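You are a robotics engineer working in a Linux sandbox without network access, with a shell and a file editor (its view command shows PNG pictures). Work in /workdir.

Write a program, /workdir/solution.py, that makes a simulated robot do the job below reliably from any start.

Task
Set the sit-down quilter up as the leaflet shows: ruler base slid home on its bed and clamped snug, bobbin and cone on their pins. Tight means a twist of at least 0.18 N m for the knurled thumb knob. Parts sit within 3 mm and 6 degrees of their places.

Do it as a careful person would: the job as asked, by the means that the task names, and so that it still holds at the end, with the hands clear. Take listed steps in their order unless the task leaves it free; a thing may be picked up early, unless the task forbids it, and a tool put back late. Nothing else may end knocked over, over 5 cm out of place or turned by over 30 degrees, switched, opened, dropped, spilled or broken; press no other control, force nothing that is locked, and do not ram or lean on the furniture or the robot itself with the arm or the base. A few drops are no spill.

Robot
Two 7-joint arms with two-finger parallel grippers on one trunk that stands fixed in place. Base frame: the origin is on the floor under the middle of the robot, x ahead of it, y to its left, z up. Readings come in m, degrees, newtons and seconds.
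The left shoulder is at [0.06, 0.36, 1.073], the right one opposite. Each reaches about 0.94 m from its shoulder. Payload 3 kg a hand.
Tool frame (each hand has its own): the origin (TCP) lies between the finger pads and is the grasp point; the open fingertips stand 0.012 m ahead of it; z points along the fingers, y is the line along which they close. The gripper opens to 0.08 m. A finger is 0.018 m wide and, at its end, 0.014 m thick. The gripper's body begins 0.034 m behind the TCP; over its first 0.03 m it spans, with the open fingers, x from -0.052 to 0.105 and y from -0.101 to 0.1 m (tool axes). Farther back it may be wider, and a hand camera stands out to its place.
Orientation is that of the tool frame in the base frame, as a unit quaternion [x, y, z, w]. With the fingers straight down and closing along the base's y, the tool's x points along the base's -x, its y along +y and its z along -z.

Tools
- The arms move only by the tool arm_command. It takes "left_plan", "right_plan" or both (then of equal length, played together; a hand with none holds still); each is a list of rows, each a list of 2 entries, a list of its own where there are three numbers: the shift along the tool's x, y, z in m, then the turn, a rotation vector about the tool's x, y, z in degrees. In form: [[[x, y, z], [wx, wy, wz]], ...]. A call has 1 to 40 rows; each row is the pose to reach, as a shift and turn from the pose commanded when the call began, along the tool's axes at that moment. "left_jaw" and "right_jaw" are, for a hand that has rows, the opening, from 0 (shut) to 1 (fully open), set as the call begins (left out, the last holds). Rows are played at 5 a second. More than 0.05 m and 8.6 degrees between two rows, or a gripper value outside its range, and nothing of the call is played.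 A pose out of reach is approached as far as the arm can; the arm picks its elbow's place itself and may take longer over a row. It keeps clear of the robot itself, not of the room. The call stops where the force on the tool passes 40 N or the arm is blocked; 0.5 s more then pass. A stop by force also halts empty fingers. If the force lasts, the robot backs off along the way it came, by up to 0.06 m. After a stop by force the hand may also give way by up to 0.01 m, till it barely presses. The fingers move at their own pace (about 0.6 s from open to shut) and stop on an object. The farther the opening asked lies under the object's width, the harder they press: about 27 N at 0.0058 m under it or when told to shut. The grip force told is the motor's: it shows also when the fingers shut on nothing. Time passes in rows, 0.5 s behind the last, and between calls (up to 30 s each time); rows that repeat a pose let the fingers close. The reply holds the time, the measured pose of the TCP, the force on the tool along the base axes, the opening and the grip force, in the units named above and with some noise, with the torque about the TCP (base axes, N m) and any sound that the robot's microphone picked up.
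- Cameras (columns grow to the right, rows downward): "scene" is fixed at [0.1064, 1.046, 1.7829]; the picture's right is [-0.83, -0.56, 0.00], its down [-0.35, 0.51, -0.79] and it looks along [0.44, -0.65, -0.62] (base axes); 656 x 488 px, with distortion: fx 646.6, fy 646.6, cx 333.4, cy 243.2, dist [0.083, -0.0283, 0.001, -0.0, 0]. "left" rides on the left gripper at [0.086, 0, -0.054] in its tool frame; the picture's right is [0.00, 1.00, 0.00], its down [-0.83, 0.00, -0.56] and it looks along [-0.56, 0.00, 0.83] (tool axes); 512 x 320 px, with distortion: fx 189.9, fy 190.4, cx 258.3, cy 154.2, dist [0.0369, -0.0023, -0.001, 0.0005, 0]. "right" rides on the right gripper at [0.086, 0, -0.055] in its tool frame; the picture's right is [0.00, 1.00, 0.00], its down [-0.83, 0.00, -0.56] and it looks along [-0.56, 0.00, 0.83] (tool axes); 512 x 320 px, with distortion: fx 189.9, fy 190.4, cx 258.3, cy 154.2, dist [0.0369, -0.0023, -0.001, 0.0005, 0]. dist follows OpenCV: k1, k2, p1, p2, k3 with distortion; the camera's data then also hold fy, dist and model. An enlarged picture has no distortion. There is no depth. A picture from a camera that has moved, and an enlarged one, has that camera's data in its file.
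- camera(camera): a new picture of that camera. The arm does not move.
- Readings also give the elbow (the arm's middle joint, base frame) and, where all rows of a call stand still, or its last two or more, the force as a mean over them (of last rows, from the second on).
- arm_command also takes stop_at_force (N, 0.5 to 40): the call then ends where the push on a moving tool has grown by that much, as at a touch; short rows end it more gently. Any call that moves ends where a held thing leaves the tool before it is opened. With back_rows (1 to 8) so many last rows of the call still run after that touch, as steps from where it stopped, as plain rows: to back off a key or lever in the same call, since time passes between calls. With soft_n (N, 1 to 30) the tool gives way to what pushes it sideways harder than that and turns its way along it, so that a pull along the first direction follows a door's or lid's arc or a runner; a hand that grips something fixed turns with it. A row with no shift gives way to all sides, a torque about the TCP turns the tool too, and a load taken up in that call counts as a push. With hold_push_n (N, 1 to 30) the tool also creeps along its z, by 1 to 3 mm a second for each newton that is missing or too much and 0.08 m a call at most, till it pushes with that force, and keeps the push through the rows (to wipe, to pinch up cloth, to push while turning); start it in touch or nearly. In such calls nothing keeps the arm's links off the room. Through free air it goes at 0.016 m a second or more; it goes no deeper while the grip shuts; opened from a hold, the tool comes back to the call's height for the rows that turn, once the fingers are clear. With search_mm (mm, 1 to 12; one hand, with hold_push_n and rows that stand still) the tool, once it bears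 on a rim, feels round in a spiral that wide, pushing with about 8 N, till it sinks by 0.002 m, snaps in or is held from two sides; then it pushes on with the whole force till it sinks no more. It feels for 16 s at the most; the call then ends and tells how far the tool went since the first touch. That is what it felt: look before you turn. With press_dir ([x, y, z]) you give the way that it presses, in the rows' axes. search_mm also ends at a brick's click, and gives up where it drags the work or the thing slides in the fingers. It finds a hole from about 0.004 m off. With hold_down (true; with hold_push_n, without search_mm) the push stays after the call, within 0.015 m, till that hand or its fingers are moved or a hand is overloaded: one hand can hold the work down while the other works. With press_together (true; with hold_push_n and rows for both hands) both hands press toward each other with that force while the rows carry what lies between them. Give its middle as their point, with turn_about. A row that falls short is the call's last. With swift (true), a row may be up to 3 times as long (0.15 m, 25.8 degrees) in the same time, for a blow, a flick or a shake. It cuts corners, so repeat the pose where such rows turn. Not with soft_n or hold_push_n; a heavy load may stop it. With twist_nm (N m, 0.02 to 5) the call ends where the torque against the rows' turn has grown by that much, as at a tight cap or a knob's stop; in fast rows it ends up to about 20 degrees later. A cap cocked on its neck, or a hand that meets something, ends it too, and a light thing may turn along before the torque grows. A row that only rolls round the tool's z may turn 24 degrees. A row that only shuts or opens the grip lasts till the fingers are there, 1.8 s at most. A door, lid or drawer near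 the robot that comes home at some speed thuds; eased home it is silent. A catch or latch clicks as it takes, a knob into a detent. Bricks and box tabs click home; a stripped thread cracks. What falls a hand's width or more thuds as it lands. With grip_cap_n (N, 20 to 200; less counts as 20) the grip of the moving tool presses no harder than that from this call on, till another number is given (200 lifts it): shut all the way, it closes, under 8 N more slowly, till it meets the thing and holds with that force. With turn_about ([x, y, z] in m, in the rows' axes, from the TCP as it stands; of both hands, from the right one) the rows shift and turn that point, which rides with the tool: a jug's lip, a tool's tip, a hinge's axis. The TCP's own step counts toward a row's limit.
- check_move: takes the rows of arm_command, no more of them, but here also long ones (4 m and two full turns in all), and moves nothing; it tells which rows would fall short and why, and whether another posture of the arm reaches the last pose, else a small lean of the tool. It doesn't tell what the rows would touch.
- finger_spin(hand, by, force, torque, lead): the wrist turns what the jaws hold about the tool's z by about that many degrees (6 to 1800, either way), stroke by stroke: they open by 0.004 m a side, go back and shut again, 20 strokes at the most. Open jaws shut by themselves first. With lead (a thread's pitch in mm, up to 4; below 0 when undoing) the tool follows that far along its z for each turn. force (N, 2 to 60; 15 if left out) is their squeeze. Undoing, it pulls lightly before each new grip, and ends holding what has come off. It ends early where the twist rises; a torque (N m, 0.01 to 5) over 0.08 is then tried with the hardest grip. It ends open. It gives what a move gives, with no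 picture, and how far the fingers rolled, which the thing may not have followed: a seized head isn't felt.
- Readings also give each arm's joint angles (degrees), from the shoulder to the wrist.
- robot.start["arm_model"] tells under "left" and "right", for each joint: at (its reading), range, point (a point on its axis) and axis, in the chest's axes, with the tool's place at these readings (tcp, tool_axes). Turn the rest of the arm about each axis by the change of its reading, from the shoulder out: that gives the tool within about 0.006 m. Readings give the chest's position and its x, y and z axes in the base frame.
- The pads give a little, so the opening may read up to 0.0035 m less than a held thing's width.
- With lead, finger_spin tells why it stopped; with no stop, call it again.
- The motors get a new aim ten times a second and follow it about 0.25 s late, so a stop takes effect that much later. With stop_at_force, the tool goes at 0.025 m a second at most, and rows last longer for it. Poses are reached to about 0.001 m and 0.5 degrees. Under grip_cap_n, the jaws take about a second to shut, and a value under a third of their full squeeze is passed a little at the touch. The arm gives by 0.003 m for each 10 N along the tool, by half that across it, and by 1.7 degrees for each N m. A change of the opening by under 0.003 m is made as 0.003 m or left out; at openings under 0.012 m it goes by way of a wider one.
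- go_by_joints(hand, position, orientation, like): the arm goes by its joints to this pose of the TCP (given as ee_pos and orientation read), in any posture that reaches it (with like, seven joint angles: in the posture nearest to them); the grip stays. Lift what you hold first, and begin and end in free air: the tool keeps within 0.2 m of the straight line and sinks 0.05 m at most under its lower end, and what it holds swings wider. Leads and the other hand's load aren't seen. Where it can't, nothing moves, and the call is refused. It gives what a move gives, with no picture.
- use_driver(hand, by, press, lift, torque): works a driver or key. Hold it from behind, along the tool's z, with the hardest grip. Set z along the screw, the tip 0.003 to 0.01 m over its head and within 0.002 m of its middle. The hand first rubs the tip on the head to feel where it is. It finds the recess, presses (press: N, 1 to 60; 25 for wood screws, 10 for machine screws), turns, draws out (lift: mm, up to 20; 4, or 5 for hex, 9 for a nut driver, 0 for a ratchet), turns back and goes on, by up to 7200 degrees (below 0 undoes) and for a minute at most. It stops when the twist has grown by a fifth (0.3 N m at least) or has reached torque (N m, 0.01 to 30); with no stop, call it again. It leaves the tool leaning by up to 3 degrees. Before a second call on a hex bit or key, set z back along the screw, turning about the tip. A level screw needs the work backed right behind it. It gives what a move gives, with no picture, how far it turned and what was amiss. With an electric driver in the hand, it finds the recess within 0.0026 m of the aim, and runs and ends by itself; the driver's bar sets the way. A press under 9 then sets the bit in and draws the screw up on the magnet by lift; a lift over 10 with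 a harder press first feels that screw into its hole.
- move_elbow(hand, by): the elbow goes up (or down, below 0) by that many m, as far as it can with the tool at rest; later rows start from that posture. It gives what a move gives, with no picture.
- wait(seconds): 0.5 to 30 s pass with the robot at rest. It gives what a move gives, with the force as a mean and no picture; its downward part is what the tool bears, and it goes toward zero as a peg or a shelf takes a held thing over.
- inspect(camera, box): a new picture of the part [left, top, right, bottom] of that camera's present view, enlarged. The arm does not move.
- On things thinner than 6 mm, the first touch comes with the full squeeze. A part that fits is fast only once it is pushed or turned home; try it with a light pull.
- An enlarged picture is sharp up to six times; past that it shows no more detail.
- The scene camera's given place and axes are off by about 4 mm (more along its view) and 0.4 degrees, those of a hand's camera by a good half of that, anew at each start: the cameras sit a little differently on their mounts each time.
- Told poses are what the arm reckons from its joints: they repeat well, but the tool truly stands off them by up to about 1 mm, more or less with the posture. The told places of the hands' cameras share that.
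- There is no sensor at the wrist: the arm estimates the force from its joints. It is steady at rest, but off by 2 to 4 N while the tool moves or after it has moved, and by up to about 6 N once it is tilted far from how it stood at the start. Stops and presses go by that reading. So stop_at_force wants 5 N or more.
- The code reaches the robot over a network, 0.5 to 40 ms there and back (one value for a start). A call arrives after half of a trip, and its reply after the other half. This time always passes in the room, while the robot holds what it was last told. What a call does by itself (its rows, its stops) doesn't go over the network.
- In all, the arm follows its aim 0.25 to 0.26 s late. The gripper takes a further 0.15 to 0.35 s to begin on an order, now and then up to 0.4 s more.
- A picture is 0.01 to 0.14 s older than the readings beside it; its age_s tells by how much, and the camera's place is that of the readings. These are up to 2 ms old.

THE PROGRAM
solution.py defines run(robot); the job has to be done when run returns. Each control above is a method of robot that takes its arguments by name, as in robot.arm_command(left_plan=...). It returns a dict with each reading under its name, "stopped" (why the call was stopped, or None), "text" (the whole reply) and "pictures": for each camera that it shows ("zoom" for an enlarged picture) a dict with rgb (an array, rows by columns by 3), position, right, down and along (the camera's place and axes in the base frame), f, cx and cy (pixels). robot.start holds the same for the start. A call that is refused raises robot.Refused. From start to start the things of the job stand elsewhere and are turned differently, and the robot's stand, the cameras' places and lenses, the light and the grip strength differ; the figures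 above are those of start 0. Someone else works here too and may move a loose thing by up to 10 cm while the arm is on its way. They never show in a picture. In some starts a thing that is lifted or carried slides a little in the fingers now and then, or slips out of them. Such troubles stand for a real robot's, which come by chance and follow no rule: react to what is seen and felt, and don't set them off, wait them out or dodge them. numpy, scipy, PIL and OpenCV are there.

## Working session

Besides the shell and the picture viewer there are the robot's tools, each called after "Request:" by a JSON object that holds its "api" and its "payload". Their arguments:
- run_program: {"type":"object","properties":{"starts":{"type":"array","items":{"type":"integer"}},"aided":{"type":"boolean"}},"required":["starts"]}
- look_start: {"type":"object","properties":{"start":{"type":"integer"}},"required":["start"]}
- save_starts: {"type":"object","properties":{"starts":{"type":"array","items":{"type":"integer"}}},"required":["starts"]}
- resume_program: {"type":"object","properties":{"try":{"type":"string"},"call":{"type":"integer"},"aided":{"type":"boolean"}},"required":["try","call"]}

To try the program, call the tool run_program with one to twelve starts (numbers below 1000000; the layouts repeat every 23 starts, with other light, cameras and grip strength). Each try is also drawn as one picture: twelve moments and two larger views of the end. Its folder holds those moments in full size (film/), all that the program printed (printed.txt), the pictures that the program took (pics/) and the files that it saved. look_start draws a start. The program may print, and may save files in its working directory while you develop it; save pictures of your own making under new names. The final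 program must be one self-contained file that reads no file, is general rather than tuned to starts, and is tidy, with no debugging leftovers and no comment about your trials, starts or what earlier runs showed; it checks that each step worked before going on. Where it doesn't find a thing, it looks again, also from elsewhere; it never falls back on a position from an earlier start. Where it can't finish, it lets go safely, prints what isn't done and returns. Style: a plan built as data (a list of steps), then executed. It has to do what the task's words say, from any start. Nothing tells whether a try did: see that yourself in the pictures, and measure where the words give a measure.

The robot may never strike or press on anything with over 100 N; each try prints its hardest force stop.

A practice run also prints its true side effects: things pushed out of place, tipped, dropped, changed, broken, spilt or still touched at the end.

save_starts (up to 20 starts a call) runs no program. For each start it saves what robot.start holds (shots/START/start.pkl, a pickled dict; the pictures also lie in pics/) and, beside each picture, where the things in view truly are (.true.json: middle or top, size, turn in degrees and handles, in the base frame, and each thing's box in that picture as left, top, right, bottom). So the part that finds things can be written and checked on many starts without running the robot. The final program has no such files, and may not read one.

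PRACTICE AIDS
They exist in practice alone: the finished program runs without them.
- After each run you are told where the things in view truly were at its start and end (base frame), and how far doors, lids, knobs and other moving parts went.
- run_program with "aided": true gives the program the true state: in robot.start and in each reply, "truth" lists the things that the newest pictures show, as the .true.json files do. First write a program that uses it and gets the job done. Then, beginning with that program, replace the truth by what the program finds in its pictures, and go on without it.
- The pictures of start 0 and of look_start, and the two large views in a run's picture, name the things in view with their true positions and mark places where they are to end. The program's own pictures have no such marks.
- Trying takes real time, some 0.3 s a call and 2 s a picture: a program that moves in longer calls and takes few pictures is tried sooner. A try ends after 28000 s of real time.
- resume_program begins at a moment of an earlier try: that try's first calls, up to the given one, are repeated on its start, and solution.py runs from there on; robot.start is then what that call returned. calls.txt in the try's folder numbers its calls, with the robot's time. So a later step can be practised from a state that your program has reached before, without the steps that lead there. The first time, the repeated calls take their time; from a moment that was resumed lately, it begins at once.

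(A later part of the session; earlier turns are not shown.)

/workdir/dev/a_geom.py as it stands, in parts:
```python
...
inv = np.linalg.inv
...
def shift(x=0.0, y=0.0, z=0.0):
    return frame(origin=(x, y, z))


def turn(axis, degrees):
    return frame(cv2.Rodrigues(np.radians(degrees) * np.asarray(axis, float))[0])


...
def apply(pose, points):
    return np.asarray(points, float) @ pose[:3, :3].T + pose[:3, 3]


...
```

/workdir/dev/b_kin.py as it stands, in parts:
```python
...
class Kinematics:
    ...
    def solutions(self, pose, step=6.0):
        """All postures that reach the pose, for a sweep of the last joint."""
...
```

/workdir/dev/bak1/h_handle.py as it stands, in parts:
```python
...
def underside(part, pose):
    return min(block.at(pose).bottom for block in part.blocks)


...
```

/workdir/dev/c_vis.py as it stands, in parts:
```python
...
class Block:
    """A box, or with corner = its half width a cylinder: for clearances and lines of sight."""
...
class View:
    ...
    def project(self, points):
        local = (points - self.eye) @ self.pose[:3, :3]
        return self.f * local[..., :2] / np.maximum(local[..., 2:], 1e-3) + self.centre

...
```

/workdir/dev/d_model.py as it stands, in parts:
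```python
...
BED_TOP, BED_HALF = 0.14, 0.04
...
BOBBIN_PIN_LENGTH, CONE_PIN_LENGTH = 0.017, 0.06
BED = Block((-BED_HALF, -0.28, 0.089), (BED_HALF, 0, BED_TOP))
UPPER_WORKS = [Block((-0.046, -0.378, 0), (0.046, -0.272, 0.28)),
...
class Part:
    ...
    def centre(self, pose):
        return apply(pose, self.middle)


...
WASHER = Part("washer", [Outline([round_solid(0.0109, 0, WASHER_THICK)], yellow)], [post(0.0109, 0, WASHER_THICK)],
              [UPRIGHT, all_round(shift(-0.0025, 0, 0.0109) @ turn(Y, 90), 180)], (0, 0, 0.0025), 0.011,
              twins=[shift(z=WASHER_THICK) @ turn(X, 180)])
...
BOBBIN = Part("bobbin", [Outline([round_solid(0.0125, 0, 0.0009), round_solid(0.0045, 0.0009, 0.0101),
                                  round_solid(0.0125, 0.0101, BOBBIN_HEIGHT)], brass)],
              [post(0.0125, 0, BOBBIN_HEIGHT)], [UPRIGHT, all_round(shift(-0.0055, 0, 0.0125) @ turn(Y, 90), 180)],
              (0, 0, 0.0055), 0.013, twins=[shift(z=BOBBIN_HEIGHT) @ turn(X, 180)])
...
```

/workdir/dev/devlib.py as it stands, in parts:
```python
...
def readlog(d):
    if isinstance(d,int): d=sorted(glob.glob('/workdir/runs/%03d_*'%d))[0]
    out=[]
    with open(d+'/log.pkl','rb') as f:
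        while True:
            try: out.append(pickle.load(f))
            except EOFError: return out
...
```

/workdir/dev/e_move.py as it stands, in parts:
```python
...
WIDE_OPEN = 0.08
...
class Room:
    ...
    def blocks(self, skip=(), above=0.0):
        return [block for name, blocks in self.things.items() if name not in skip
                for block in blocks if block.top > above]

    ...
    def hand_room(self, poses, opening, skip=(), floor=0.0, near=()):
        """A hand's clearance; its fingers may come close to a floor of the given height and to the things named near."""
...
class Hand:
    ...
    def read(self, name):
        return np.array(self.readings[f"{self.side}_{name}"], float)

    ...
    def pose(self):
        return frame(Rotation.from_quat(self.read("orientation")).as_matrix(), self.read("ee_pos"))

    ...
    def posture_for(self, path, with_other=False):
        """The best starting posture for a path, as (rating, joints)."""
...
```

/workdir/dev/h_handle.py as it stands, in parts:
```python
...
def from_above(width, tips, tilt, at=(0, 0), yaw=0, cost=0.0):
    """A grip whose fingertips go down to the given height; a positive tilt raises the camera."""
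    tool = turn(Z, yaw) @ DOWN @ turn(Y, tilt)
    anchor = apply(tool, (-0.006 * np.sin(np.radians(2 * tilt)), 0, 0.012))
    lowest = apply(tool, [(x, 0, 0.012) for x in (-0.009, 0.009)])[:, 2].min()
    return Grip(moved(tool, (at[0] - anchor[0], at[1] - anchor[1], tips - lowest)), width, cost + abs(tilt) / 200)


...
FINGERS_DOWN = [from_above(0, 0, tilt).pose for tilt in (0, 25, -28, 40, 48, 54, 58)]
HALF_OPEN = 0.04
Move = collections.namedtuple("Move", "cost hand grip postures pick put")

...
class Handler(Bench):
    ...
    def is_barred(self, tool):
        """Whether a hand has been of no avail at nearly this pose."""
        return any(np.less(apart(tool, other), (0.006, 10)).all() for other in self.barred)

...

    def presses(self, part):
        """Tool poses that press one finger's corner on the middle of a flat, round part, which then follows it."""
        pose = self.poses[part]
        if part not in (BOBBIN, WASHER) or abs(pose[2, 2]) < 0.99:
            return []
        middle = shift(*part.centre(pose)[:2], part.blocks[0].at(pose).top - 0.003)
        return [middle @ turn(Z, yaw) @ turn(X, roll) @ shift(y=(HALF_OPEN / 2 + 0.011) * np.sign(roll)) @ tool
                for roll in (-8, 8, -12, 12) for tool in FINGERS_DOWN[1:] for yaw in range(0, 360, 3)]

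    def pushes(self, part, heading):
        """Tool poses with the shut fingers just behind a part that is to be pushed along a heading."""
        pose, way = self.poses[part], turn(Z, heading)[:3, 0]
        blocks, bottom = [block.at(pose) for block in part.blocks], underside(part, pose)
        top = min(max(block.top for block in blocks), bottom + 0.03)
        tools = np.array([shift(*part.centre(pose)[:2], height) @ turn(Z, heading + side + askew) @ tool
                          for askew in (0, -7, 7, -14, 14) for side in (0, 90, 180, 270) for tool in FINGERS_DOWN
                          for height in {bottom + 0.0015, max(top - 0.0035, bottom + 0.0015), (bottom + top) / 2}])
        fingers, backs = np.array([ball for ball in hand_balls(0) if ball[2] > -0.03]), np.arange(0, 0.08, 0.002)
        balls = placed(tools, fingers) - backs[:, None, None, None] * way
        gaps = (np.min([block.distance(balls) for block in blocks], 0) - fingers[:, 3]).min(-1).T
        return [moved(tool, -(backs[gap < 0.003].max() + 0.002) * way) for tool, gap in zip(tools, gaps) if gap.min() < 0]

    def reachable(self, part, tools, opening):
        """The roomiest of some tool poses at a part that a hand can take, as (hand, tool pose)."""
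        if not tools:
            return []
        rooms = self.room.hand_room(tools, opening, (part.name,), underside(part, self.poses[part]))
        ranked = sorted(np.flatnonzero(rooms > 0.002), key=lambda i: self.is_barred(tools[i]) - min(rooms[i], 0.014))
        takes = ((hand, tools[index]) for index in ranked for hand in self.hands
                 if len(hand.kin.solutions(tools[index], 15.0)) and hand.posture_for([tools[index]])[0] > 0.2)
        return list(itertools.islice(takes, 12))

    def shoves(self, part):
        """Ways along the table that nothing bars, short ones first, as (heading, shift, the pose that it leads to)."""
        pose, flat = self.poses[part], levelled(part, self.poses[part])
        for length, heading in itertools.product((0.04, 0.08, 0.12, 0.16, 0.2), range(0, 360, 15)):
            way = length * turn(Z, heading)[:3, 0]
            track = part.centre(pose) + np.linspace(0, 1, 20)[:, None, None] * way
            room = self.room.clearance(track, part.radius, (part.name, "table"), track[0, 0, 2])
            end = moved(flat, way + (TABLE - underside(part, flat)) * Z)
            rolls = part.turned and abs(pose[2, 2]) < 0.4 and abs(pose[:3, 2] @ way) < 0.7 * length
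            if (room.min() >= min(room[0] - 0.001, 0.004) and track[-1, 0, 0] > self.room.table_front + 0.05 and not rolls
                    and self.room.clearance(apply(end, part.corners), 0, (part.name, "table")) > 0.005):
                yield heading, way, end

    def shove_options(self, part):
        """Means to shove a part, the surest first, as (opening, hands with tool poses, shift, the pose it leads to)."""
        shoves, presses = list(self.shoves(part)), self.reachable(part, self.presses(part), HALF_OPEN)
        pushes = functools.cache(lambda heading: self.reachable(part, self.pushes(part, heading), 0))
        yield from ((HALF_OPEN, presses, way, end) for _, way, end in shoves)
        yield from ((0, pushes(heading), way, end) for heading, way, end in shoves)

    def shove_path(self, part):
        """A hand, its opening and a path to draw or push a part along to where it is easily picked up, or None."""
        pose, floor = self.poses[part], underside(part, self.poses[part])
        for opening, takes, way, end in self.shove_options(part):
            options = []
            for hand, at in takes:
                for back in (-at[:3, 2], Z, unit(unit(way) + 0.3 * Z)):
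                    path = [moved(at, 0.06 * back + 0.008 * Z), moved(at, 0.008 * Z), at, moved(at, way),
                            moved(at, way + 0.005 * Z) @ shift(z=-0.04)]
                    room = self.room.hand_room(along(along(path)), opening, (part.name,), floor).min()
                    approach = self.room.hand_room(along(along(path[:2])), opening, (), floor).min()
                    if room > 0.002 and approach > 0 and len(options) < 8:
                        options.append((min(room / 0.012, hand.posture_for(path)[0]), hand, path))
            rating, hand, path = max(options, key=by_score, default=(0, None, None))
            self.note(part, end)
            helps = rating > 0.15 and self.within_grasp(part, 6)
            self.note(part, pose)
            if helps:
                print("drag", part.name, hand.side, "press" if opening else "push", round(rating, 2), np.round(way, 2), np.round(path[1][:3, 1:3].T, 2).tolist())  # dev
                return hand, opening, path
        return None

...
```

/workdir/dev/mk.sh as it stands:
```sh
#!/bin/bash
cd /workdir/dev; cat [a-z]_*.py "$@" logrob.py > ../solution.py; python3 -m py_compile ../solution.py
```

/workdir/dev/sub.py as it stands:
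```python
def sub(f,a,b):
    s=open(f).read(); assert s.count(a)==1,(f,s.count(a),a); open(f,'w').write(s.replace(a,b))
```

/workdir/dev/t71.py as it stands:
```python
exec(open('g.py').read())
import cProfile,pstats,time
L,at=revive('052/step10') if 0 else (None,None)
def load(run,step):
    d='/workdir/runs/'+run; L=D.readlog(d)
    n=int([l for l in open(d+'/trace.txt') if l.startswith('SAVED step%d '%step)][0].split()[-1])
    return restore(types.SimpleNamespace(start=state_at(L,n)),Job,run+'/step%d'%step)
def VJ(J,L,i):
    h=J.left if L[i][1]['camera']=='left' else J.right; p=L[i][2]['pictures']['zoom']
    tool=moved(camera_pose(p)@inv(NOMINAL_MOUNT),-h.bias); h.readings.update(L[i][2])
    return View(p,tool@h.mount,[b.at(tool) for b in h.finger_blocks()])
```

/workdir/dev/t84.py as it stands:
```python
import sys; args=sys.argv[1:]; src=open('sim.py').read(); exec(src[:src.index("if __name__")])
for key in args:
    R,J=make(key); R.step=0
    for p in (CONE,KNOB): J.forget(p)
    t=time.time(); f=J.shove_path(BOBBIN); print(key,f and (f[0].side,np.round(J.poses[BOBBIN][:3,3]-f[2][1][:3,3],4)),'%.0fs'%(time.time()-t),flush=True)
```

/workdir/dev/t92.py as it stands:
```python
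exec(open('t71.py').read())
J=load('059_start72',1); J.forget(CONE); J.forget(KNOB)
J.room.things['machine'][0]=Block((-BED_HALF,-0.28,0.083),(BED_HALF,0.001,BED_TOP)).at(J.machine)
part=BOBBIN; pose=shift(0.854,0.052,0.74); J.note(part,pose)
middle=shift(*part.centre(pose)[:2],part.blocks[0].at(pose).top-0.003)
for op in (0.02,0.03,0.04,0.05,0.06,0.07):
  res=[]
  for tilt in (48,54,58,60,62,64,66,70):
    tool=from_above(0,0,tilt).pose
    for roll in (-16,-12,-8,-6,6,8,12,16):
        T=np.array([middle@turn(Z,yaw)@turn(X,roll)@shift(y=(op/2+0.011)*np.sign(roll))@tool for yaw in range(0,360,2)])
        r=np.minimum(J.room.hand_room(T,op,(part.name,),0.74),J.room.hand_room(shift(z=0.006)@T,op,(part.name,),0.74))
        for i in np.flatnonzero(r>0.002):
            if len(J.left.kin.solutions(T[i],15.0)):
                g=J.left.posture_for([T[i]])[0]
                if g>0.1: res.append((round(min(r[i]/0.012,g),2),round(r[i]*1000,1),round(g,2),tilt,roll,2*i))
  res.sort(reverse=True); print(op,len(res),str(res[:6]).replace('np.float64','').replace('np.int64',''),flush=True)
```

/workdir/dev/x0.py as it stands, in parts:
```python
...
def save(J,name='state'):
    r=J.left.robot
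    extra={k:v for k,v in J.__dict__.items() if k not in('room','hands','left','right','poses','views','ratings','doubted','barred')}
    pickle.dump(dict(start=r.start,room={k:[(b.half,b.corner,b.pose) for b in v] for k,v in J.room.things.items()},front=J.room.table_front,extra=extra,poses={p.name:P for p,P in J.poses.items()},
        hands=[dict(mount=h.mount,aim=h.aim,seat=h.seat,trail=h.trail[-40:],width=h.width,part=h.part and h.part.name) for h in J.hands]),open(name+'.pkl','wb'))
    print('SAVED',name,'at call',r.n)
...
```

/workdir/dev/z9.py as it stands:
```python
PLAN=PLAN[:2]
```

```bash
cd /workdir/dev; sed -i 's/for op in (0.02,0.03,0.04,0.05,0.06,0.07)/for op in (0.07,0.08)/; s/for tilt in (48,54,58,60,62,64,66,70)/for tilt in (40,48,54,58,62,64,66,68,70)/; s/for roll in (-16,-12,-8,-6,6,8,12,16)/for roll in (-36,-32,-28,-24,-20,-16,-12,-8)/; s/res\[:6\]/res[:14]/' t92.py; timeout 550 python3 t92.py; cat z8.py | head -40
```

```text
0.07 21 [((0.48), (5.7), (0.48), 64, -16, (110)), ((0.46), (5.5), (0.73), 64, -16, (112)), ((0.39), (4.6), (0.84), 64, -16, (114)), ((0.33), (4.0), (0.73), 64, -16, (116)), ((0.3), (3.6), (0.65), 62, -16, (110)), ((0.28), (3.4), (0.7), 62, -20, (108)), ((0.28), (3.3), (0.92), 66, -16, (114)), ((0.28), (3.3), (0.85), 66, -16, (116)), ((0.28), (3.3), (0.74), 66, -16, (112)), ((0.25), (3.0), (0.83), 64, -12, (116)), ((0.25), (3.0), (0.74), 66, -16, (118)), ((0.25), (3.0), (0.73), 64, -12, (114)), ((0.25), (3.0), (0.62), 64, -16, (118)), ((0.25), (3.0), (0.47), 64, -12, (112))]
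0.08 36 [((0.51), (6.1), (0.51), 64, -16, (112)), ((0.48), (5.7), (0.67), 64, -20, (110)), ((0.42), (5.1), (0.73), 64, -16, (114)), ((0.39), (4.7), (0.88), 66, -16, (116)), ((0.39), (4.7), (0.77), 66, -16, (118)), ((0.39), (4.7), (0.75), 66, -16, (114)), ((0.39), (4.7), (0.67), 66, -16, (120)), ((0.39), (4.7), (0.51), 66, -20, (110)), ((0.39), (4.7), (0.41), 62, -20, (108)), ((0.38), (4.5), (0.87), 64, -20, (112)), ((0.37), (4.5), (0.57), 66, -16, (122)), ((0.34), (4.0), (0.76), 64, -16, (116)), ((0.31), (3.8), (0.35), 68, -20, (110)), ((0.29), (3.5), (0.74), 64, -12, (116))]
import os
def run(robot):
    J=Job(robot); J.take_stock()
    spot=J.machine@shift(-0.15,-0.45)
    J.relocate(BOBBIN,CARRY_GRIPS[BOBBIN],[Goal(spot)],[J.right]); H=J.right
    def truth():
        r=H.call('camera',camera='right')
        for t in r['truth']:
            if 'bobbin' in str(t.get('name',t)): return np.array(t.get('middle',t.get('centre')))
    V=[(t,r,o,a) for t in (58,54,40,25,0) for r,o,a in ((8,11,0),(8,11,30),(8,11,-30),(12,11,0),(12,11,90),(-8,-11,-30),(8,14,0),(8,8,0),(8,11,180))]
    k=0
    while True:
        try: os.close(os.open('/tmp/z8_lock%d'%k,os.O_CREAT|os.O_EXCL)); break
        except FileExistsError: k+=1
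    k=int(abs(robot.start['left_ee_pos'][0])*1e4)%1 + k
    print('LIST',k,os.getcwd()); V=V[k%3::3] if 0 else V[15*(k%3):15*(k%3)+15]
    first=True
    for tilt,roll,oy,az in V:
        p=J.poses[BOBBIN][:3,3] if first else truth(); way=0.035*turn(Z,270+az)[:3,0]
        def tool(p,dz): return shift(p[0],p[1],TABLE+BOBBIN_HEIGHT+dz)@turn(Z,265)@turn(X,roll)@shift(y=oy/1000+0.02*np.sign(roll))@from_above(0,0,tilt).pose
        g=lambda p,z:shift(p[0],p[1],TABLE+z)@turn(Z,265)@from_above(0,0.002,35).pose
        if first:
            H.travel([g(p,0.03),g(p,0)],0.04); p=truth(); first=False
        H.go(tool(p,0.03),tool(p,0.012),opening=0.04); H.settle(H.aim)
        H.slide(tool(p,-0.003),step=0.004); f0=H.read('mean force'); z0=H.pose[2,3]-tool(p,0)[2,3]
        H.slide(moved(tool(p,-0.003),way),step=0.005); f1=H.read('mean force'); z1=H.pose[2,3]-tool(p,0)[2,3]
        H.slide(moved(H.aim,0.03*Z),g(p,0.04),opening=0.045,rest=4)
        q=truth(); print('RESULT',tilt,roll,oy,az,np.round((q-p-way)*1000,1),f0,round(z0*1000,1),f1,round(z1*1000,1))
        if norm(q[:2]-spot[:2,3])>0.012:
            H.slide(g(q,0.03),g(q,0),step=0.01); H.fingers(0); H.slide(g(spot[:3,3],0.001),step=0.01); H.fingers(0.045); H.slide(g(spot[:3,3],0.03),step=0.01)
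```

```bash
cd /workdir/dev; sed -n 1,75p c_vis.py; cat > t93.py <<'EOF'
exec(open('t71.py').read())
from PIL import Image,ImageDraw
run='059_start72'; L=D.readlog('/workdir/runs/'+run); J=load(run,1)
ims=[]
for i,(n,k,r) in enumerate(L):
    if n=='inspect' and k['camera']=='left' and (r['left_ee_pos'][2]<0.85) and k['box'][2]-k['box'][0]>300: print(i,r['left_ee_pos'],k['box'])
EOF
python3 t93.py
```

```text
# ---------------------------------------------------------------- shapes

class Block:
    """A box, or with corner = its half width a cylinder: for clearances and lines of sight."""

    def __init__(self, low, high, corner=0.0, pose=np.eye(4)):
        low, high = np.minimum(low, high), np.maximum(low, high)
        self.pose, self.half, self.corner = pose @ shift(*(low + high) / 2), (high - low) / 2, corner
        self.inverse, up = inv(self.pose), np.abs(self.pose[2, :3])
        extent = up @ (self.half - (corner, corner, 0)) + corner * norm(up[:2])
        self.bottom, self.top = self.pose[2, 3] - extent, self.pose[2, 3] + extent
        self.bounds = self.pose[:3, 3] + np.outer((-1, 1), np.abs(self.pose[:3, :3]) @ self.half)

    def at(self, pose):
        return Block(-self.half, self.half, self.corner, pose @ self.pose)

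    def distance(self, points):
        def outside(a, b):
            return np.sqrt(np.maximum(a, 0) ** 2 + np.maximum(b, 0) ** 2) + np.minimum(np.maximum(a, b), 0)

        x, y, z = np.abs(self.inverse[:3, :3] @ points.reshape(-1, 3).T + self.inverse[:3, 3:]) - self.half[:, None]
        return outside(outside(x + self.corner, y + self.corner) - self.corner, z).reshape(points.shape[:-1])

    def points(self):
        """Points that stand in for the block when it is moved past others."""
        counts = (self.half / 0.02).astype(int) + 2 + np.array([1, 1, 0]) * (self.corner > 0)
        points = np.array(list(itertools.product(*map(np.linspace, -self.half, self.half, counts))))
        if self.corner:
            points[:, :2] /= np.maximum(norm(points[:, :2], axis=1, keepdims=True) / self.corner, 1)
        return apply(self.pose, points)

    def hides(self, eye, points):
        start = apply(self.inverse, eye)
        way = apply(self.inverse, points) - start + 1e-12
        a, b = (-self.half - start) / way, (self.half - start) / way
        enter, leave = np.minimum(a, b).max(-1), np.maximum(a, b).min(-1)
        return (np.minimum(leave, 1) - np.maximum(enter, 0)) * norm(way, axis=-1) > 0.0002


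def post(radius, bottom, top, pose=np.eye(4)):
    return Block((-radius, -radius, bottom), (radius, radius, top), radius, pose)


def prism(corners, bottom, top):
    """A solid between two rings of points; the corners go counter-clockwise."""
    return np.array([[(x, y, z) for x, y in corners] for z in (bottom, top)])


def round_solid(radius, bottom, top, top_radius=None, at=(0, 0)):
    angles = np.linspace(0, 2 * np.pi, 48, endpoint=False)
    ring = np.c_[np.cos(angles), np.sin(angles)]
    return np.array([np.c_[ring * r + at, np.full(48, z)]
                     for r, z in ((radius, bottom), (top_radius or radius, top))])


def rounded(corners, radii):
    """The outline with its right-angled corners rounded off."""
    corners, outline = np.array(corners, float), []
    for i, radius in enumerate(np.broadcast_to(radii, len(corners))):
        back, on = unit(corners[i - 1] - corners[i]), unit(corners[(i + 1) % len(corners)] - corners[i])
        angles = np.linspace(0, np.pi / 2, 7 if radius else 1)
        outline += [corners[i] + radius * (back * (1 - np.sin(a)) + on * (1 - np.cos(a))) for a in angles]
    return outline


def rectangle(x0, y0, x1, y1):
    return [(x0, y0), (x1, y0), (x1, y1), (x0, y1)]


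# ---------------------------------------------------------------- pictures

class View:
    """An undistorted picture with the pose of its camera."""Traceback (most recent call last):
  File "/workdir/dev/t93.py", line 6, in <module>
    if n=='inspect' and k['camera']=='left' and (r['left_ee_pos'][2]<0.85) and k['box'][2]-k['box'][0]>300: print(i,r['left_ee_pos'],k['box'])
                                                 ~^^^^^^^^^^^^^^^
KeyError: 'left_ee_pos'
```

```bash
cd /workdir/dev; sed -n 75,110p c_vis.py; cat > t93.py <<'EOF'
exec(open('t71.py').read())
from PIL import Image,ImageDraw
run='059_start95'; L=D.readlog('/workdir/runs/'+run); J=load(run,1)
ims=[]
for i,(n,k,r) in enumerate(L):
    if n=='inspect':
        v=VJ(J,L,i); P=apply(J.machine,[(0.04,0,0.089),(-0.04,0,0.089),(0.04,-0.05,0.089),(-0.04,-0.05,0.089)])
        p=r['pictures']['zoom']; d=P-p['position']; z=d@p['along']; u=p['cx']+p['f']*(d@p['right'])/z; w=p['cy']+p['f']*(d@p['down'])/z
        ok=(z>0)&(u>0)&(u<512)&(w>0)&(w<320)
        if ok.any(): print(i,k['camera'],np.round(apply(inv(J.machine),p['position']),3),ok,round(p['f']))
EOF
python3 t93.py
```

```text
    """An undistorted picture with the pose of its camera."""

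    def __init__(self, picture, pose, hiders=()):
        self.rgb = np.asarray(picture["rgb"], np.float32)
        self.f, self.centre = picture["f"], vec(picture["cx"], picture["cy"])
        self.pose, self.eye, self.hiders = pose, pose[:3, 3], list(hiders)
        self.size = vec(*self.rgb.shape[1::-1])
        self.cache = {}

    def depth(self, points):
        return (points - self.eye) @ self.pose[:3, 2]

    def project(self, points):
        local = (points - self.eye) @ self.pose[:3, :3]
        return self.f * local[..., :2] / np.maximum(local[..., 2:], 1e-3) + self.centre

    def rays(self, pixels):
        flat = (np.asarray(pixels, float) - self.centre) / self.f
        return np.concatenate([flat, np.ones(flat.shape[:-1] + (1,))], -1) @ self.pose[:3, :3].T

    def at_height(self, pixels, z):
        rays = self.rays(pixels)
        return self.eye + rays * (z - self.eye[2]) / np.minimum(rays[..., 2:], -1e-3)

    def shows(self, points, hiders=(), border=3):
        pixels = self.project(points)
        seen = np.all((pixels > border) & (pixels < self.size - 1 - border), -1)
        for block in self.hiders + list(hiders):
            seen &= ~block.hides(self.eye, points)
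        return seen

    def layer(self, tint, blur):
        """The picture, or one tint of it, smoothed."""
        key = tint, round(max(blur, 0.7), 1)
        if key not in self.cache:
            smooth = cv2.GaussianBlur(self.rgb, (0, 0), key[1])
7 left [-0.245  0.174  0.454] [ True  True  True  True] 196
8 left [-0.245  0.174  0.454] [ True  True  True  True] 388
10 right [-0.243 -0.326  0.455] [ True  True  True  True] 196
12 right [-0.243 -0.326  0.455] [ True  True  True  True] 387
16 left [-0.271  0.02   0.36 ] [ True  True  True  True] 196
17 left [-0.271  0.02   0.36 ] [False  True False  True] 417
27 right [-0.27 -0.42  0.36] [ True  True  True  True] 196
39 left [0.039 0.16  0.341] [ True  True  True  True] 196
40 left [0.039 0.16  0.341] [ True  True  True  True] 428
41 left [0.039 0.16  0.34 ] [ True False False False] 1145
123 left [0.079 0.013 0.154] [ True False  True False] 208
131 left [0.078 0.012 0.153] [ True False  True False] 207
139 left [0.08  0.012 0.154] [ True False  True False] 208
148 left [0.079 0.013 0.154] [ True False  True False] 208
156 left [0.08  0.013 0.153] [ True False  True False] 207
164 left [0.08  0.012 0.153] [ True False  True False] 208
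172 left [0.079 0.012 0.154] [ True False  True False] 208
182 left [0.066 0.06  0.156] [ True False False False] 200
186 left [0.066 0.06  0.156] [ True False False False] 605
208 left [0.065 0.046 0.165] [ True False False False] 219
216 left [0.04  0.16  0.341] [ True  True  True  True] 196
217 left [0.04  0.16  0.341] [ True  True  True  True] 428
```

```bash
cd /workdir/dev; cat > t93.py <<'EOF'
exec(open('t71.py').read())
from PIL import Image,ImageDraw
run='059_start95'; L=D.readlog('/workdir/runs/'+run); J=load(run,1)
W=Image.new('RGB',(1536,1280))
for j,(i,half) in enumerate(((40,90),(17,90),(123,70),(182,70))):
    v=VJ(J,L,i); c=v.project(apply(J.machine,(0.02 if j!=1 else -0.03,-0.01,0.1)))
    x0=int(np.clip(c[0]-half*1.2,0,512-half*2.4)); y0=int(np.clip(c[1]-half,0,320-2*half)); s=640/(2*half)
    im=Image.fromarray(v.rgb.astype('uint8')).crop((x0,y0,x0+int(half*2.4),y0+2*half)).resize((768,640),Image.BICUBIC); d=ImageDraw.Draw(im)
    for z,col in ((0.089,'red'),(0.14,'blue')):
        P=np.array([p for a,b in (((0.04,-0.2),(0.04,0)),((0.04,0),(-0.04,0)),((-0.04,0),(-0.04,-0.2))) for p in np.linspace((*a,z),(*b,z),41)])
        for q in (v.project(apply(J.machine,P))-(x0,y0)+0.5)*s: d.ellipse((q[0]-1,q[1]-1,q[0]+1,q[1]+1),fill=col)
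    W.paste(im,(768*(j%2),640*(j//2)))
W.save('/workdir/pics/a.png')
EOF
python3 t93.py
```

```text
(no output)
```

View /workdir/pics/a.png

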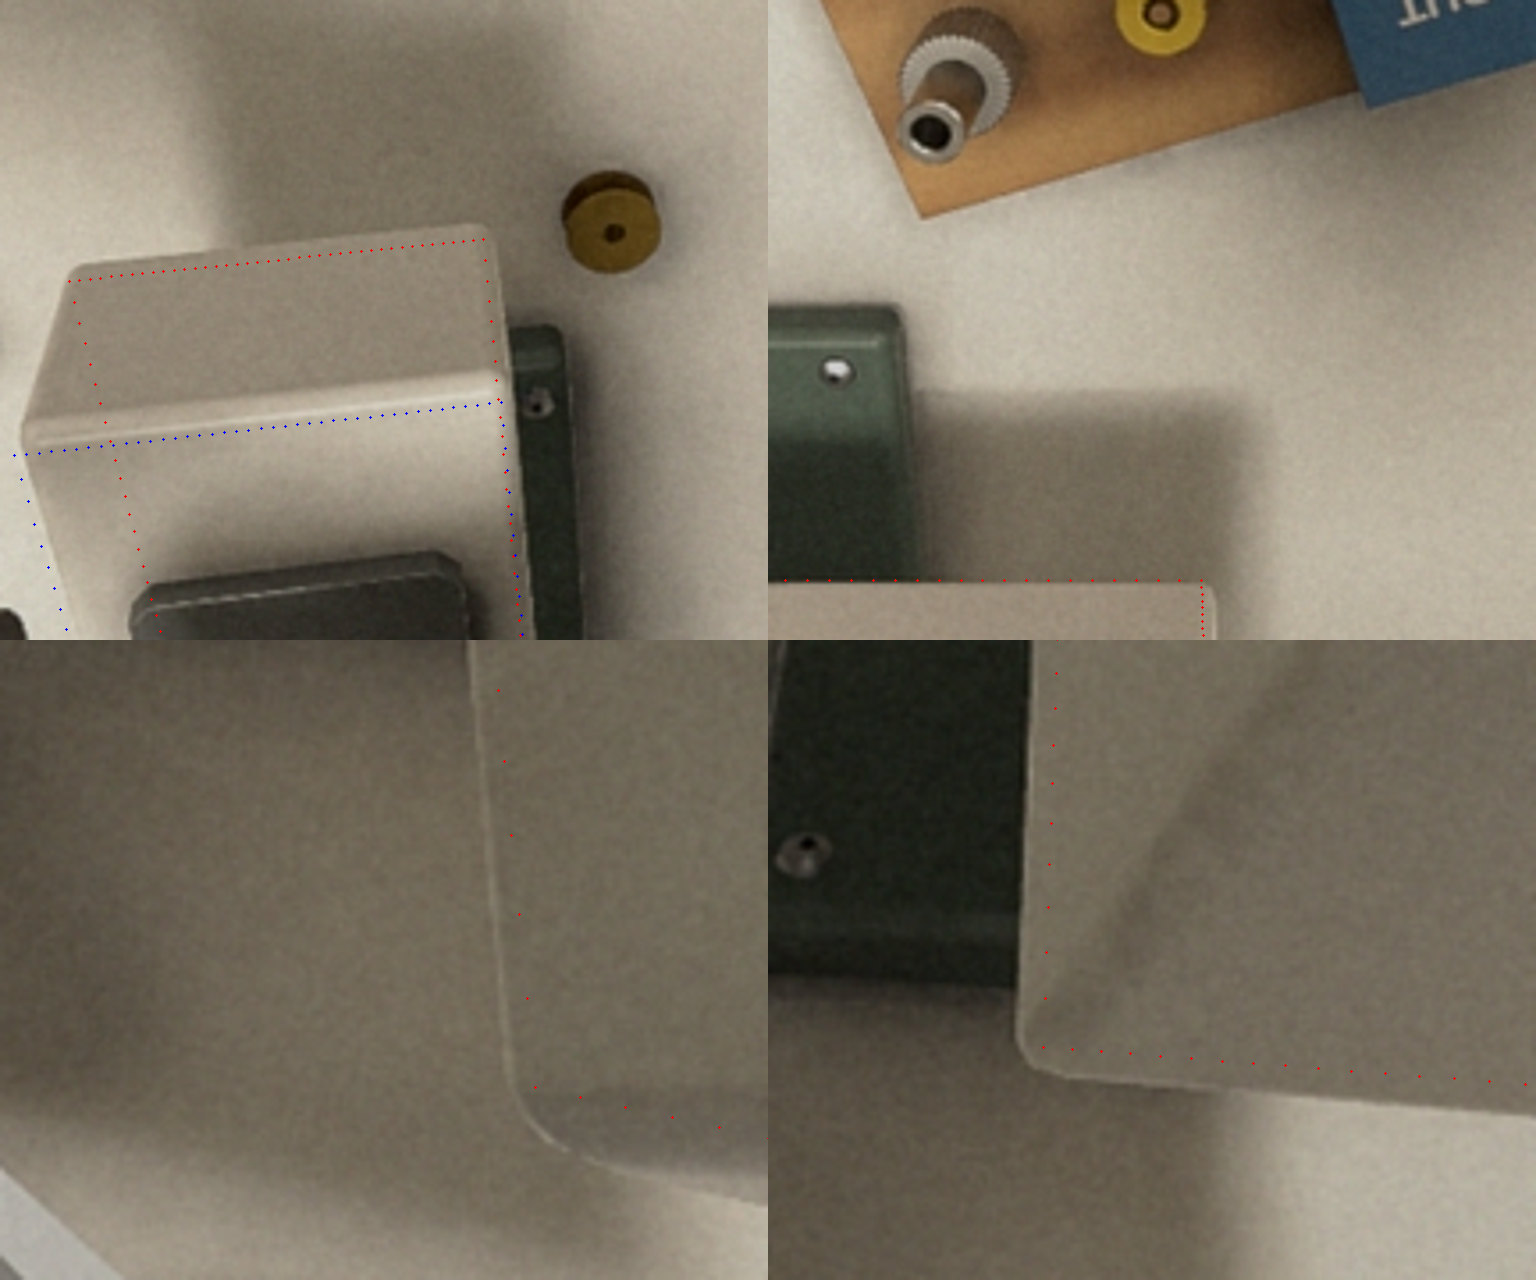

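```bash
cd /workdir/dev; grep -n "BED\b" ?_*.py; cat > /tmp/e.py <<'EOF'
from sub import sub
sub('d_model.py','BED = Block((-BED_HALF, -0.28, 0.089), (BED_HALF, 0, BED_TOP))','BED = Block((-BED_HALF, -0.28, 0.085), (BED_HALF, 0.005, BED_TOP))')
EOF
PYTHONPATH=. python3 /tmp/e.py; sed -i '/^J.room.things\[.machine.\]\[0\]/c J.room.things["machine"][0]=BED.at(J.machine)' t92.py; sed -i 's/for op in (0.07,0.08)/for op in (0.04,0.06,0.08)/; s/for tilt in (40,48,54,58,62,64,66,68,70)/for tilt in (58,60,62,64,66,68,70)/; s/for roll in (-36,-32,-28,-24,-20,-16,-12,-8)/for roll in (-24,-20,-18,-16,-12,-8)/' t92.py; timeout 550 python3 t92.py
```

```text
d_model.py:11:BED = Block((-BED_HALF, -0.28, 0.089), (BED_HALF, 0, BED_TOP))
d_model.py:19:MACHINE_BLOCKS = [BED, *UPPER_WORKS] + [Block((*p[:2], 0), (*p[2:], 0.018)) for p in FOOT_PLATES]
d_model.py:20:FOOT = Outline([prism(rounded(rectangle(*p), 0.004), 0, 0.017) for p in FOOT_PLATES], dark, [BED, *UPPER_WORKS])
i_base.py:12:OFF_BED, HALF_ON, HOME = 0.155, 0.01, -0.0346
i_base.py:28:        start, end = (self.on_bed(y, 0, 0.003) @ EDGE_GRIP.pose for y in (OFF_BED, HALF_ON))
i_base.py:96:                self.on_bed(OFF_BED, x, z + 0.002), self.on_bed(0.128, x, z + 0.002), self.on_bed(0.118, x, z),
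k_job.py:10:BEYOND_BED = grid((-0.17, -0.11, 0.03), (0.16, 0.33, 0.04), (0, 0, 1))
k_job.py:42:        points = apply(self.machine, np.vstack([BESIDE_MACHINE, BEFORE_MACHINE, BEYOND_BED]))
k_job.py:44:            points = points[:-len(BEYOND_BED)]
0.04 3 [((0.19), (2.3), (0.77), 62, -12, (108)), ((0.19), (2.3), (0.74), 62, -12, (110)), ((0.19), (2.3), (0.47), 62, -12, (106))]
0.06 11 [((0.36), (4.3), (0.73), 64, -16, (110)), ((0.36), (4.3), (0.45), 64, -16, (108)), ((0.33), (4.0), (0.48), 62, -18, (106)), ((0.31), (3.7), (0.75), 64, -16, (112)), ((0.29), (3.5), (0.62), 62, -16, (108)), ((0.25), (3.0), (0.71), 62, -18, (108)), ((0.22), (2.7), (0.68), 62, -16, (110)), ((0.22), (2.6), (0.45), 62, -12, (110)), ((0.21), (2.6), (0.64), 64, -16, (114)), ((0.17), (2.0), (0.7), 64, -18, (108)), ((0.12), (4.5), (0.12), 62, -16, (106))]
0.08 48 [((0.52), (6.2), (0.63), 66, -18, (112)), ((0.5), (6.0), (0.83), 66, -18, (114)), ((0.48), (5.7), (0.67), 64, -20, (110)), ((0.44), (5.2), (0.71), 64, -18, (112)), ((0.43), (5.2), (0.51), 64, -16, (112)), ((0.41), (6.1), (0.41), 64, -18, (110)), ((0.39), (4.7), (0.75), 66, -16, (116)), ((0.39), (4.7), (0.75), 66, -16, (114)), ((0.39), (4.7), (0.72), 66, -18, (116)), ((0.39), (4.7), (0.67), 66, -16, (118)), ((0.39), (4.7), (0.56), 66, -16, (120)), ((0.39), (4.7), (0.51), 66, -20, (110)), ((0.38), (4.5), (0.74), 64, -20, (112)), ((0.37), (4.5), (0.46), 66, -16, (122))]
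```

```bash
cd /workdir/dev; cat > /tmp/e.py <<'EOF'
import re
s=open('h_handle.py').read()
a=s.index('    def presses(self, part):'); b=s.index('    def pushes(self, part, heading):')
s=s[:a]+'''    def presses(self, part, opening):
        """Tool poses that press one finger's corner on the middle of a flat, round part, which then follows it."""
        pose, (rolls, tilts) = self.poses[part], PRESS_ANGLES[opening]
        if part not in (BOBBIN, WASHER) or abs(pose[2, 2]) < 0.99:
            return []
        middle = shift(*part.centre(pose)[:2], part.blocks[0].at(pose).top - 0.003)
        tools = [turn(X, roll) @ shift(y=(opening / 2 + 0.011) * np.sign(roll)) @ from_above(0, 0, tilt).pose
                 for roll in rolls for tilt in tilts]
        return [middle @ turn(Z, yaw) @ tool for tool in tools for yaw in range(0, 360, 3)]

'''+s[b:]
a=s.index('    def reachable(self, part, tools, opening):'); b=s.index('    def shoves(self, part):')
s=s[:a]+'''    def reachable(self, part, choices):
        """The roomiest of some tool poses, listed by the opening, that a hand can take, as (hand, opening, tool pose)."""
        floor, ranked = underside(part, self.poses[part]), []
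        for opening, tools in choices.items():
            rooms = self.room.hand_room(tools, opening, (part.name,), floor) if tools else []
            ranked += [(self.is_barred(tool) - min(room, 0.014), opening, tool)
                       for room, tool in zip(rooms, tools) if room > 0.002]
        takes = ((hand, opening, tool) for _, opening, tool in sorted(ranked, key=by_score) for hand in self.hands
                 if len(hand.kin.solutions(tool, 15.0)) and hand.posture_for([tool])[0] > 0.2)
        return list(itertools.islice(takes, 12))

'''+s[b:]
open('h_handle.py','w').write(s)
from sub import sub
sub('h_handle.py','''HALF_OPEN = 0.04
''','''# For each opening of the hand: the rolls and tilts at which one finger presses on a part.
PRESS_ANGLES = {0.04: ((-8, 8, -12, 12), (25, -28, 40, 48, 54, 58)), WIDE_OPEN: ((-18, 18), (58, 62, 64, 66))}
''')
sub('h_handle.py','''        """Means to shove a part, the surest first, as (opening, hands with tool poses, shift, the pose it leads to)."""
        shoves, presses = list(self.shoves(part)), self.reachable(part, self.presses(part), HALF_OPEN)
        pushes = functools.cache(lambda heading: self.reachable(part, self.pushes(part, heading), 0))
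        yield from ((HALF_OPEN, presses, way, end) for _, way, end in shoves)
        yield from ((0, pushes(heading), way, end) for heading, way, end in shoves)
''','''        """Means to shove a part, the surest first, as (hands with tool poses, shift, the pose that it leads to)."""
        shoves = list(self.shoves(part))
        presses = self.reachable(part, {opening: self.presses(part, opening) for opening in PRESS_ANGLES})
        pushes = functools.cache(lambda heading: self.reachable(part, {0: self.pushes(part, heading)}))
        yield from ((presses, way, end) for _, way, end in shoves)
        yield from ((pushes(heading), way, end) for heading, way, end in shoves)
''')
sub('h_handle.py','''        for opening, takes, way, end in self.shove_options(part):
            options = []
            for hand, at in takes:
''','''        for takes, way, end in self.shove_options(part):
            options = []
            for hand, opening, at in takes:
''')
sub('h_handle.py','''                        options.append((min(room / 0.012, hand.posture_for(path)[0]), hand, path))
            rating, hand, path = max(options, key=by_score, default=(0, None, None))
''','''                        options.append((min(room / 0.012, hand.posture_for(path)[0]), hand, opening, path))
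            rating, hand, opening, path = max(options, key=by_score, default=(0, None, None, None))
''')
sub('h_handle.py','''"press" if opening else "push", round''','''opening, round''')
EOF
PYTHONPATH=. python3 /tmp/e.py; grep -n "HALF_OPEN" ?_*.py; timeout 500 python3 t84.py 3 7 8 10 2>&1 | tail -20
```

```text
drag bobbin left 0.08 0.43 [0.   0.08 0.  ] [[-0.87, -0.39, -0.31], [0.49, -0.78, -0.39]]
3 ('left', array([-0.0369, -0.0264, -0.0442])) 4s
drag bobbin left 0.04 1.0 [0.   0.04 0.  ] [[0.7, -0.7, -0.14], [0.46, 0.59, -0.66]]
7 ('left', array([ 0.0237, -0.0168, -0.0349])) 2s
drag bobbin right 0.04 1.0 [0.01 0.04 0.  ] [[-0.15, 0.98, 0.14], [0.44, 0.19, -0.87]]
8 ('right', array([ 0.0057, -0.0281, -0.035 ])) 1s
drag bobbin right 0.04 0.37 [-0.   -0.08  0.  ] [[0.97, -0.21, 0.14], [0.25, 0.71, -0.66]]
10 ('right', array([-0.027 ,  0.0108, -0.0349])) 5s
```

```bash
cd /workdir/dev; ./mk.sh x0.py z9.py
```

```text
(no output)
```

Request:
{"api": "run_program", "payload": {"starts": [26,49,72,95], "aided": true}}

```text
start 26: the program ran to its end; ended at 235 s after 160 calls; force stops 0; side effects: none; picture: runs/060_start26/film.png
truly, at the start (base frame, m): slotted ruler base middle [0.764, 0.395, 0.783], turned 86.0 degrees; clamp jaw middle [0.606, 0.16, 0.761], turned -72.0 degrees; thrust washer middle [0.626, 0.096, 0.758], turned -72.0 degrees; quilting thread cone middle [0.616, -0.08, 0.79], turned -76.0 degrees; knurled thumb knob middle [0.642, 0.046, 0.772], turned -72.0 degrees; small ribbed board middle [0.623, 0.107, 0.75], turned -72.0 degrees
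truly, at the end (base frame, m): slotted ruler base middle [0.764, 0.395, 0.783], turned 86.0 degrees; clamp jaw middle [0.606, 0.16, 0.761], turned -72.0 degrees; thrust washer middle [0.626, 0.096, 0.758], turned -72.0 degrees; brass bobbin middle [0.56, 0.029, 0.745], turned -173.0 degrees; quilting thread cone middle [0.618, -0.381, 0.79], turned -76.0 degrees; knurled thumb knob middle [0.561, -0.051, 0.754], turned -55.0 degrees; small ribbed board middle [0.622, 0.107, 0.75], turned -72.0 degrees; black plug middle [0.608, -0.558, 0.747], turned 90.0 degrees; black plug middle [0.608, -0.642, 0.747], turned 90.0 degrees
cpu 106 The quilter is set up.

start 49: the program ran to its end; ended at 241 s after 165 calls; force stops 0; side effects: none; picture: runs/060_start49/film.png
truly, at the start (base frame, m): slotted ruler base middle [0.764, 0.395, 0.783], turned 86.0 degrees; clamp jaw middle [0.606, 0.16, 0.761], turned -72.0 degrees; thrust washer middle [0.626, 0.096, 0.758], turned -72.0 degrees; brass bobbin middle [0.854, 0.052, 0.745], turned 144.0 degrees; quilting thread cone middle [0.616, -0.08, 0.79], turned -76.0 degrees; knurled thumb knob middle [0.642, 0.046, 0.772], turned -72.0 degrees
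truly, at the end (base frame, m): slotted ruler base middle [0.764, 0.395, 0.783], turned 86.0 degrees; clamp jaw middle [0.606, 0.16, 0.761], turned -72.0 degrees; thrust washer middle [0.626, 0.096, 0.758], turned -72.0 degrees; brass bobbin middle [0.56, 0.028, 0.745], turned 179.0 degrees; quilting thread cone middle [0.618, -0.382, 0.79], turned -76.0 degrees; knurled thumb knob middle [0.561, -0.051, 0.754], turned -55.0 degrees; small ribbed board middle [0.622, 0.107, 0.75], turned -72.0 degrees; black plug middle [0.608, -0.558, 0.747], turned 90.0 degrees; black plug middle [0.608, -0.642, 0.747], turned 90.0 degrees
cpu 98 The quilter is set up.

start 72: the program ran to its end; ended at 232 s after 161 calls; force stops 0; side effects: none; picture: runs/060_start72/film.png
truly, at the start (base frame, m): slotted ruler base middle [0.764, 0.395, 0.783], turned 86.0 degrees; clamp jaw middle [0.606, 0.16, 0.761], turned -72.0 degrees; thrust washer middle [0.626, 0.096, 0.758], turned -72.0 degrees; brass bobbin middle [0.854, 0.052, 0.745], turned 144.0 degrees; quilting thread cone middle [0.616, -0.08, 0.79], turned -76.0 degrees; knurled thumb knob middle [0.642, 0.046, 0.772], turned -72.0 degrees
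truly, at the end (base frame, m): slotted ruler base middle [0.764, 0.395, 0.783], turned 86.0 degrees; clamp jaw middle [0.606, 0.16, 0.761], turned -72.0 degrees; thrust washer middle [0.626, 0.096, 0.758], turned -72.0 degrees; brass bobbin middle [0.56, 0.027, 0.745], turned 158.0 degrees; quilting thread cone middle [0.618, -0.382, 0.79], turned -68.0 degrees; knurled thumb knob middle [0.563, -0.051, 0.754], turned -55.0 degrees; small ribbed board middle [0.623, 0.107, 0.75], turned -72.0 degrees; black plug middle [0.608, -0.558, 0.747], turned 90.0 degrees; black plug middle [0.608, -0.642, 0.747], turned 90.0 degrees
cpu 130 The quilter is set up.

start 95: the program ran to its end; ended at 249 s after 181 calls; force stops 0; side effects: none; picture: runs/060_start95/film.png
truly, at the start (base frame, m): slotted ruler base middle [0.764, 0.395, 0.783], turned 86.0 degrees; clamp jaw middle [0.606, 0.16, 0.761], turned -72.0 degrees; thrust washer middle [0.626, 0.096, 0.758], turned -72.0 degrees; brass bobbin middle [0.854, 0.052, 0.745], turned 144.0 degrees; quilting thread cone middle [0.616, -0.08, 0.79], turned -76.0 degrees; knurled thumb knob middle [0.642, 0.046, 0.772], turned -72.0 degrees
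truly, at the end (base frame, m): slotted ruler base middle [0.764, 0.395, 0.783], turned 86.0 degrees; clamp jaw middle [0.606, 0.16, 0.761], turned -72.0 degrees; thrust washer middle [0.626, 0.096, 0.758], turned -72.0 degrees; brass bobbin middle [0.559, 0.027, 0.745], turned -159.0 degrees; quilting thread cone middle [0.619, -0.383, 0.79], turned -75.0 degrees; knurled thumb knob middle [0.562, -0.052, 0.754], turned -55.0 degrees; small ribbed board middle [0.623, 0.107, 0.75], turned -72.0 degrees; black plug middle [0.608, -0.558, 0.747], turned 90.0 degrees; black plug middle [0.608, -0.642, 0.747], turned 90.0 degrees
cpu 70 The quilter is set up.
```

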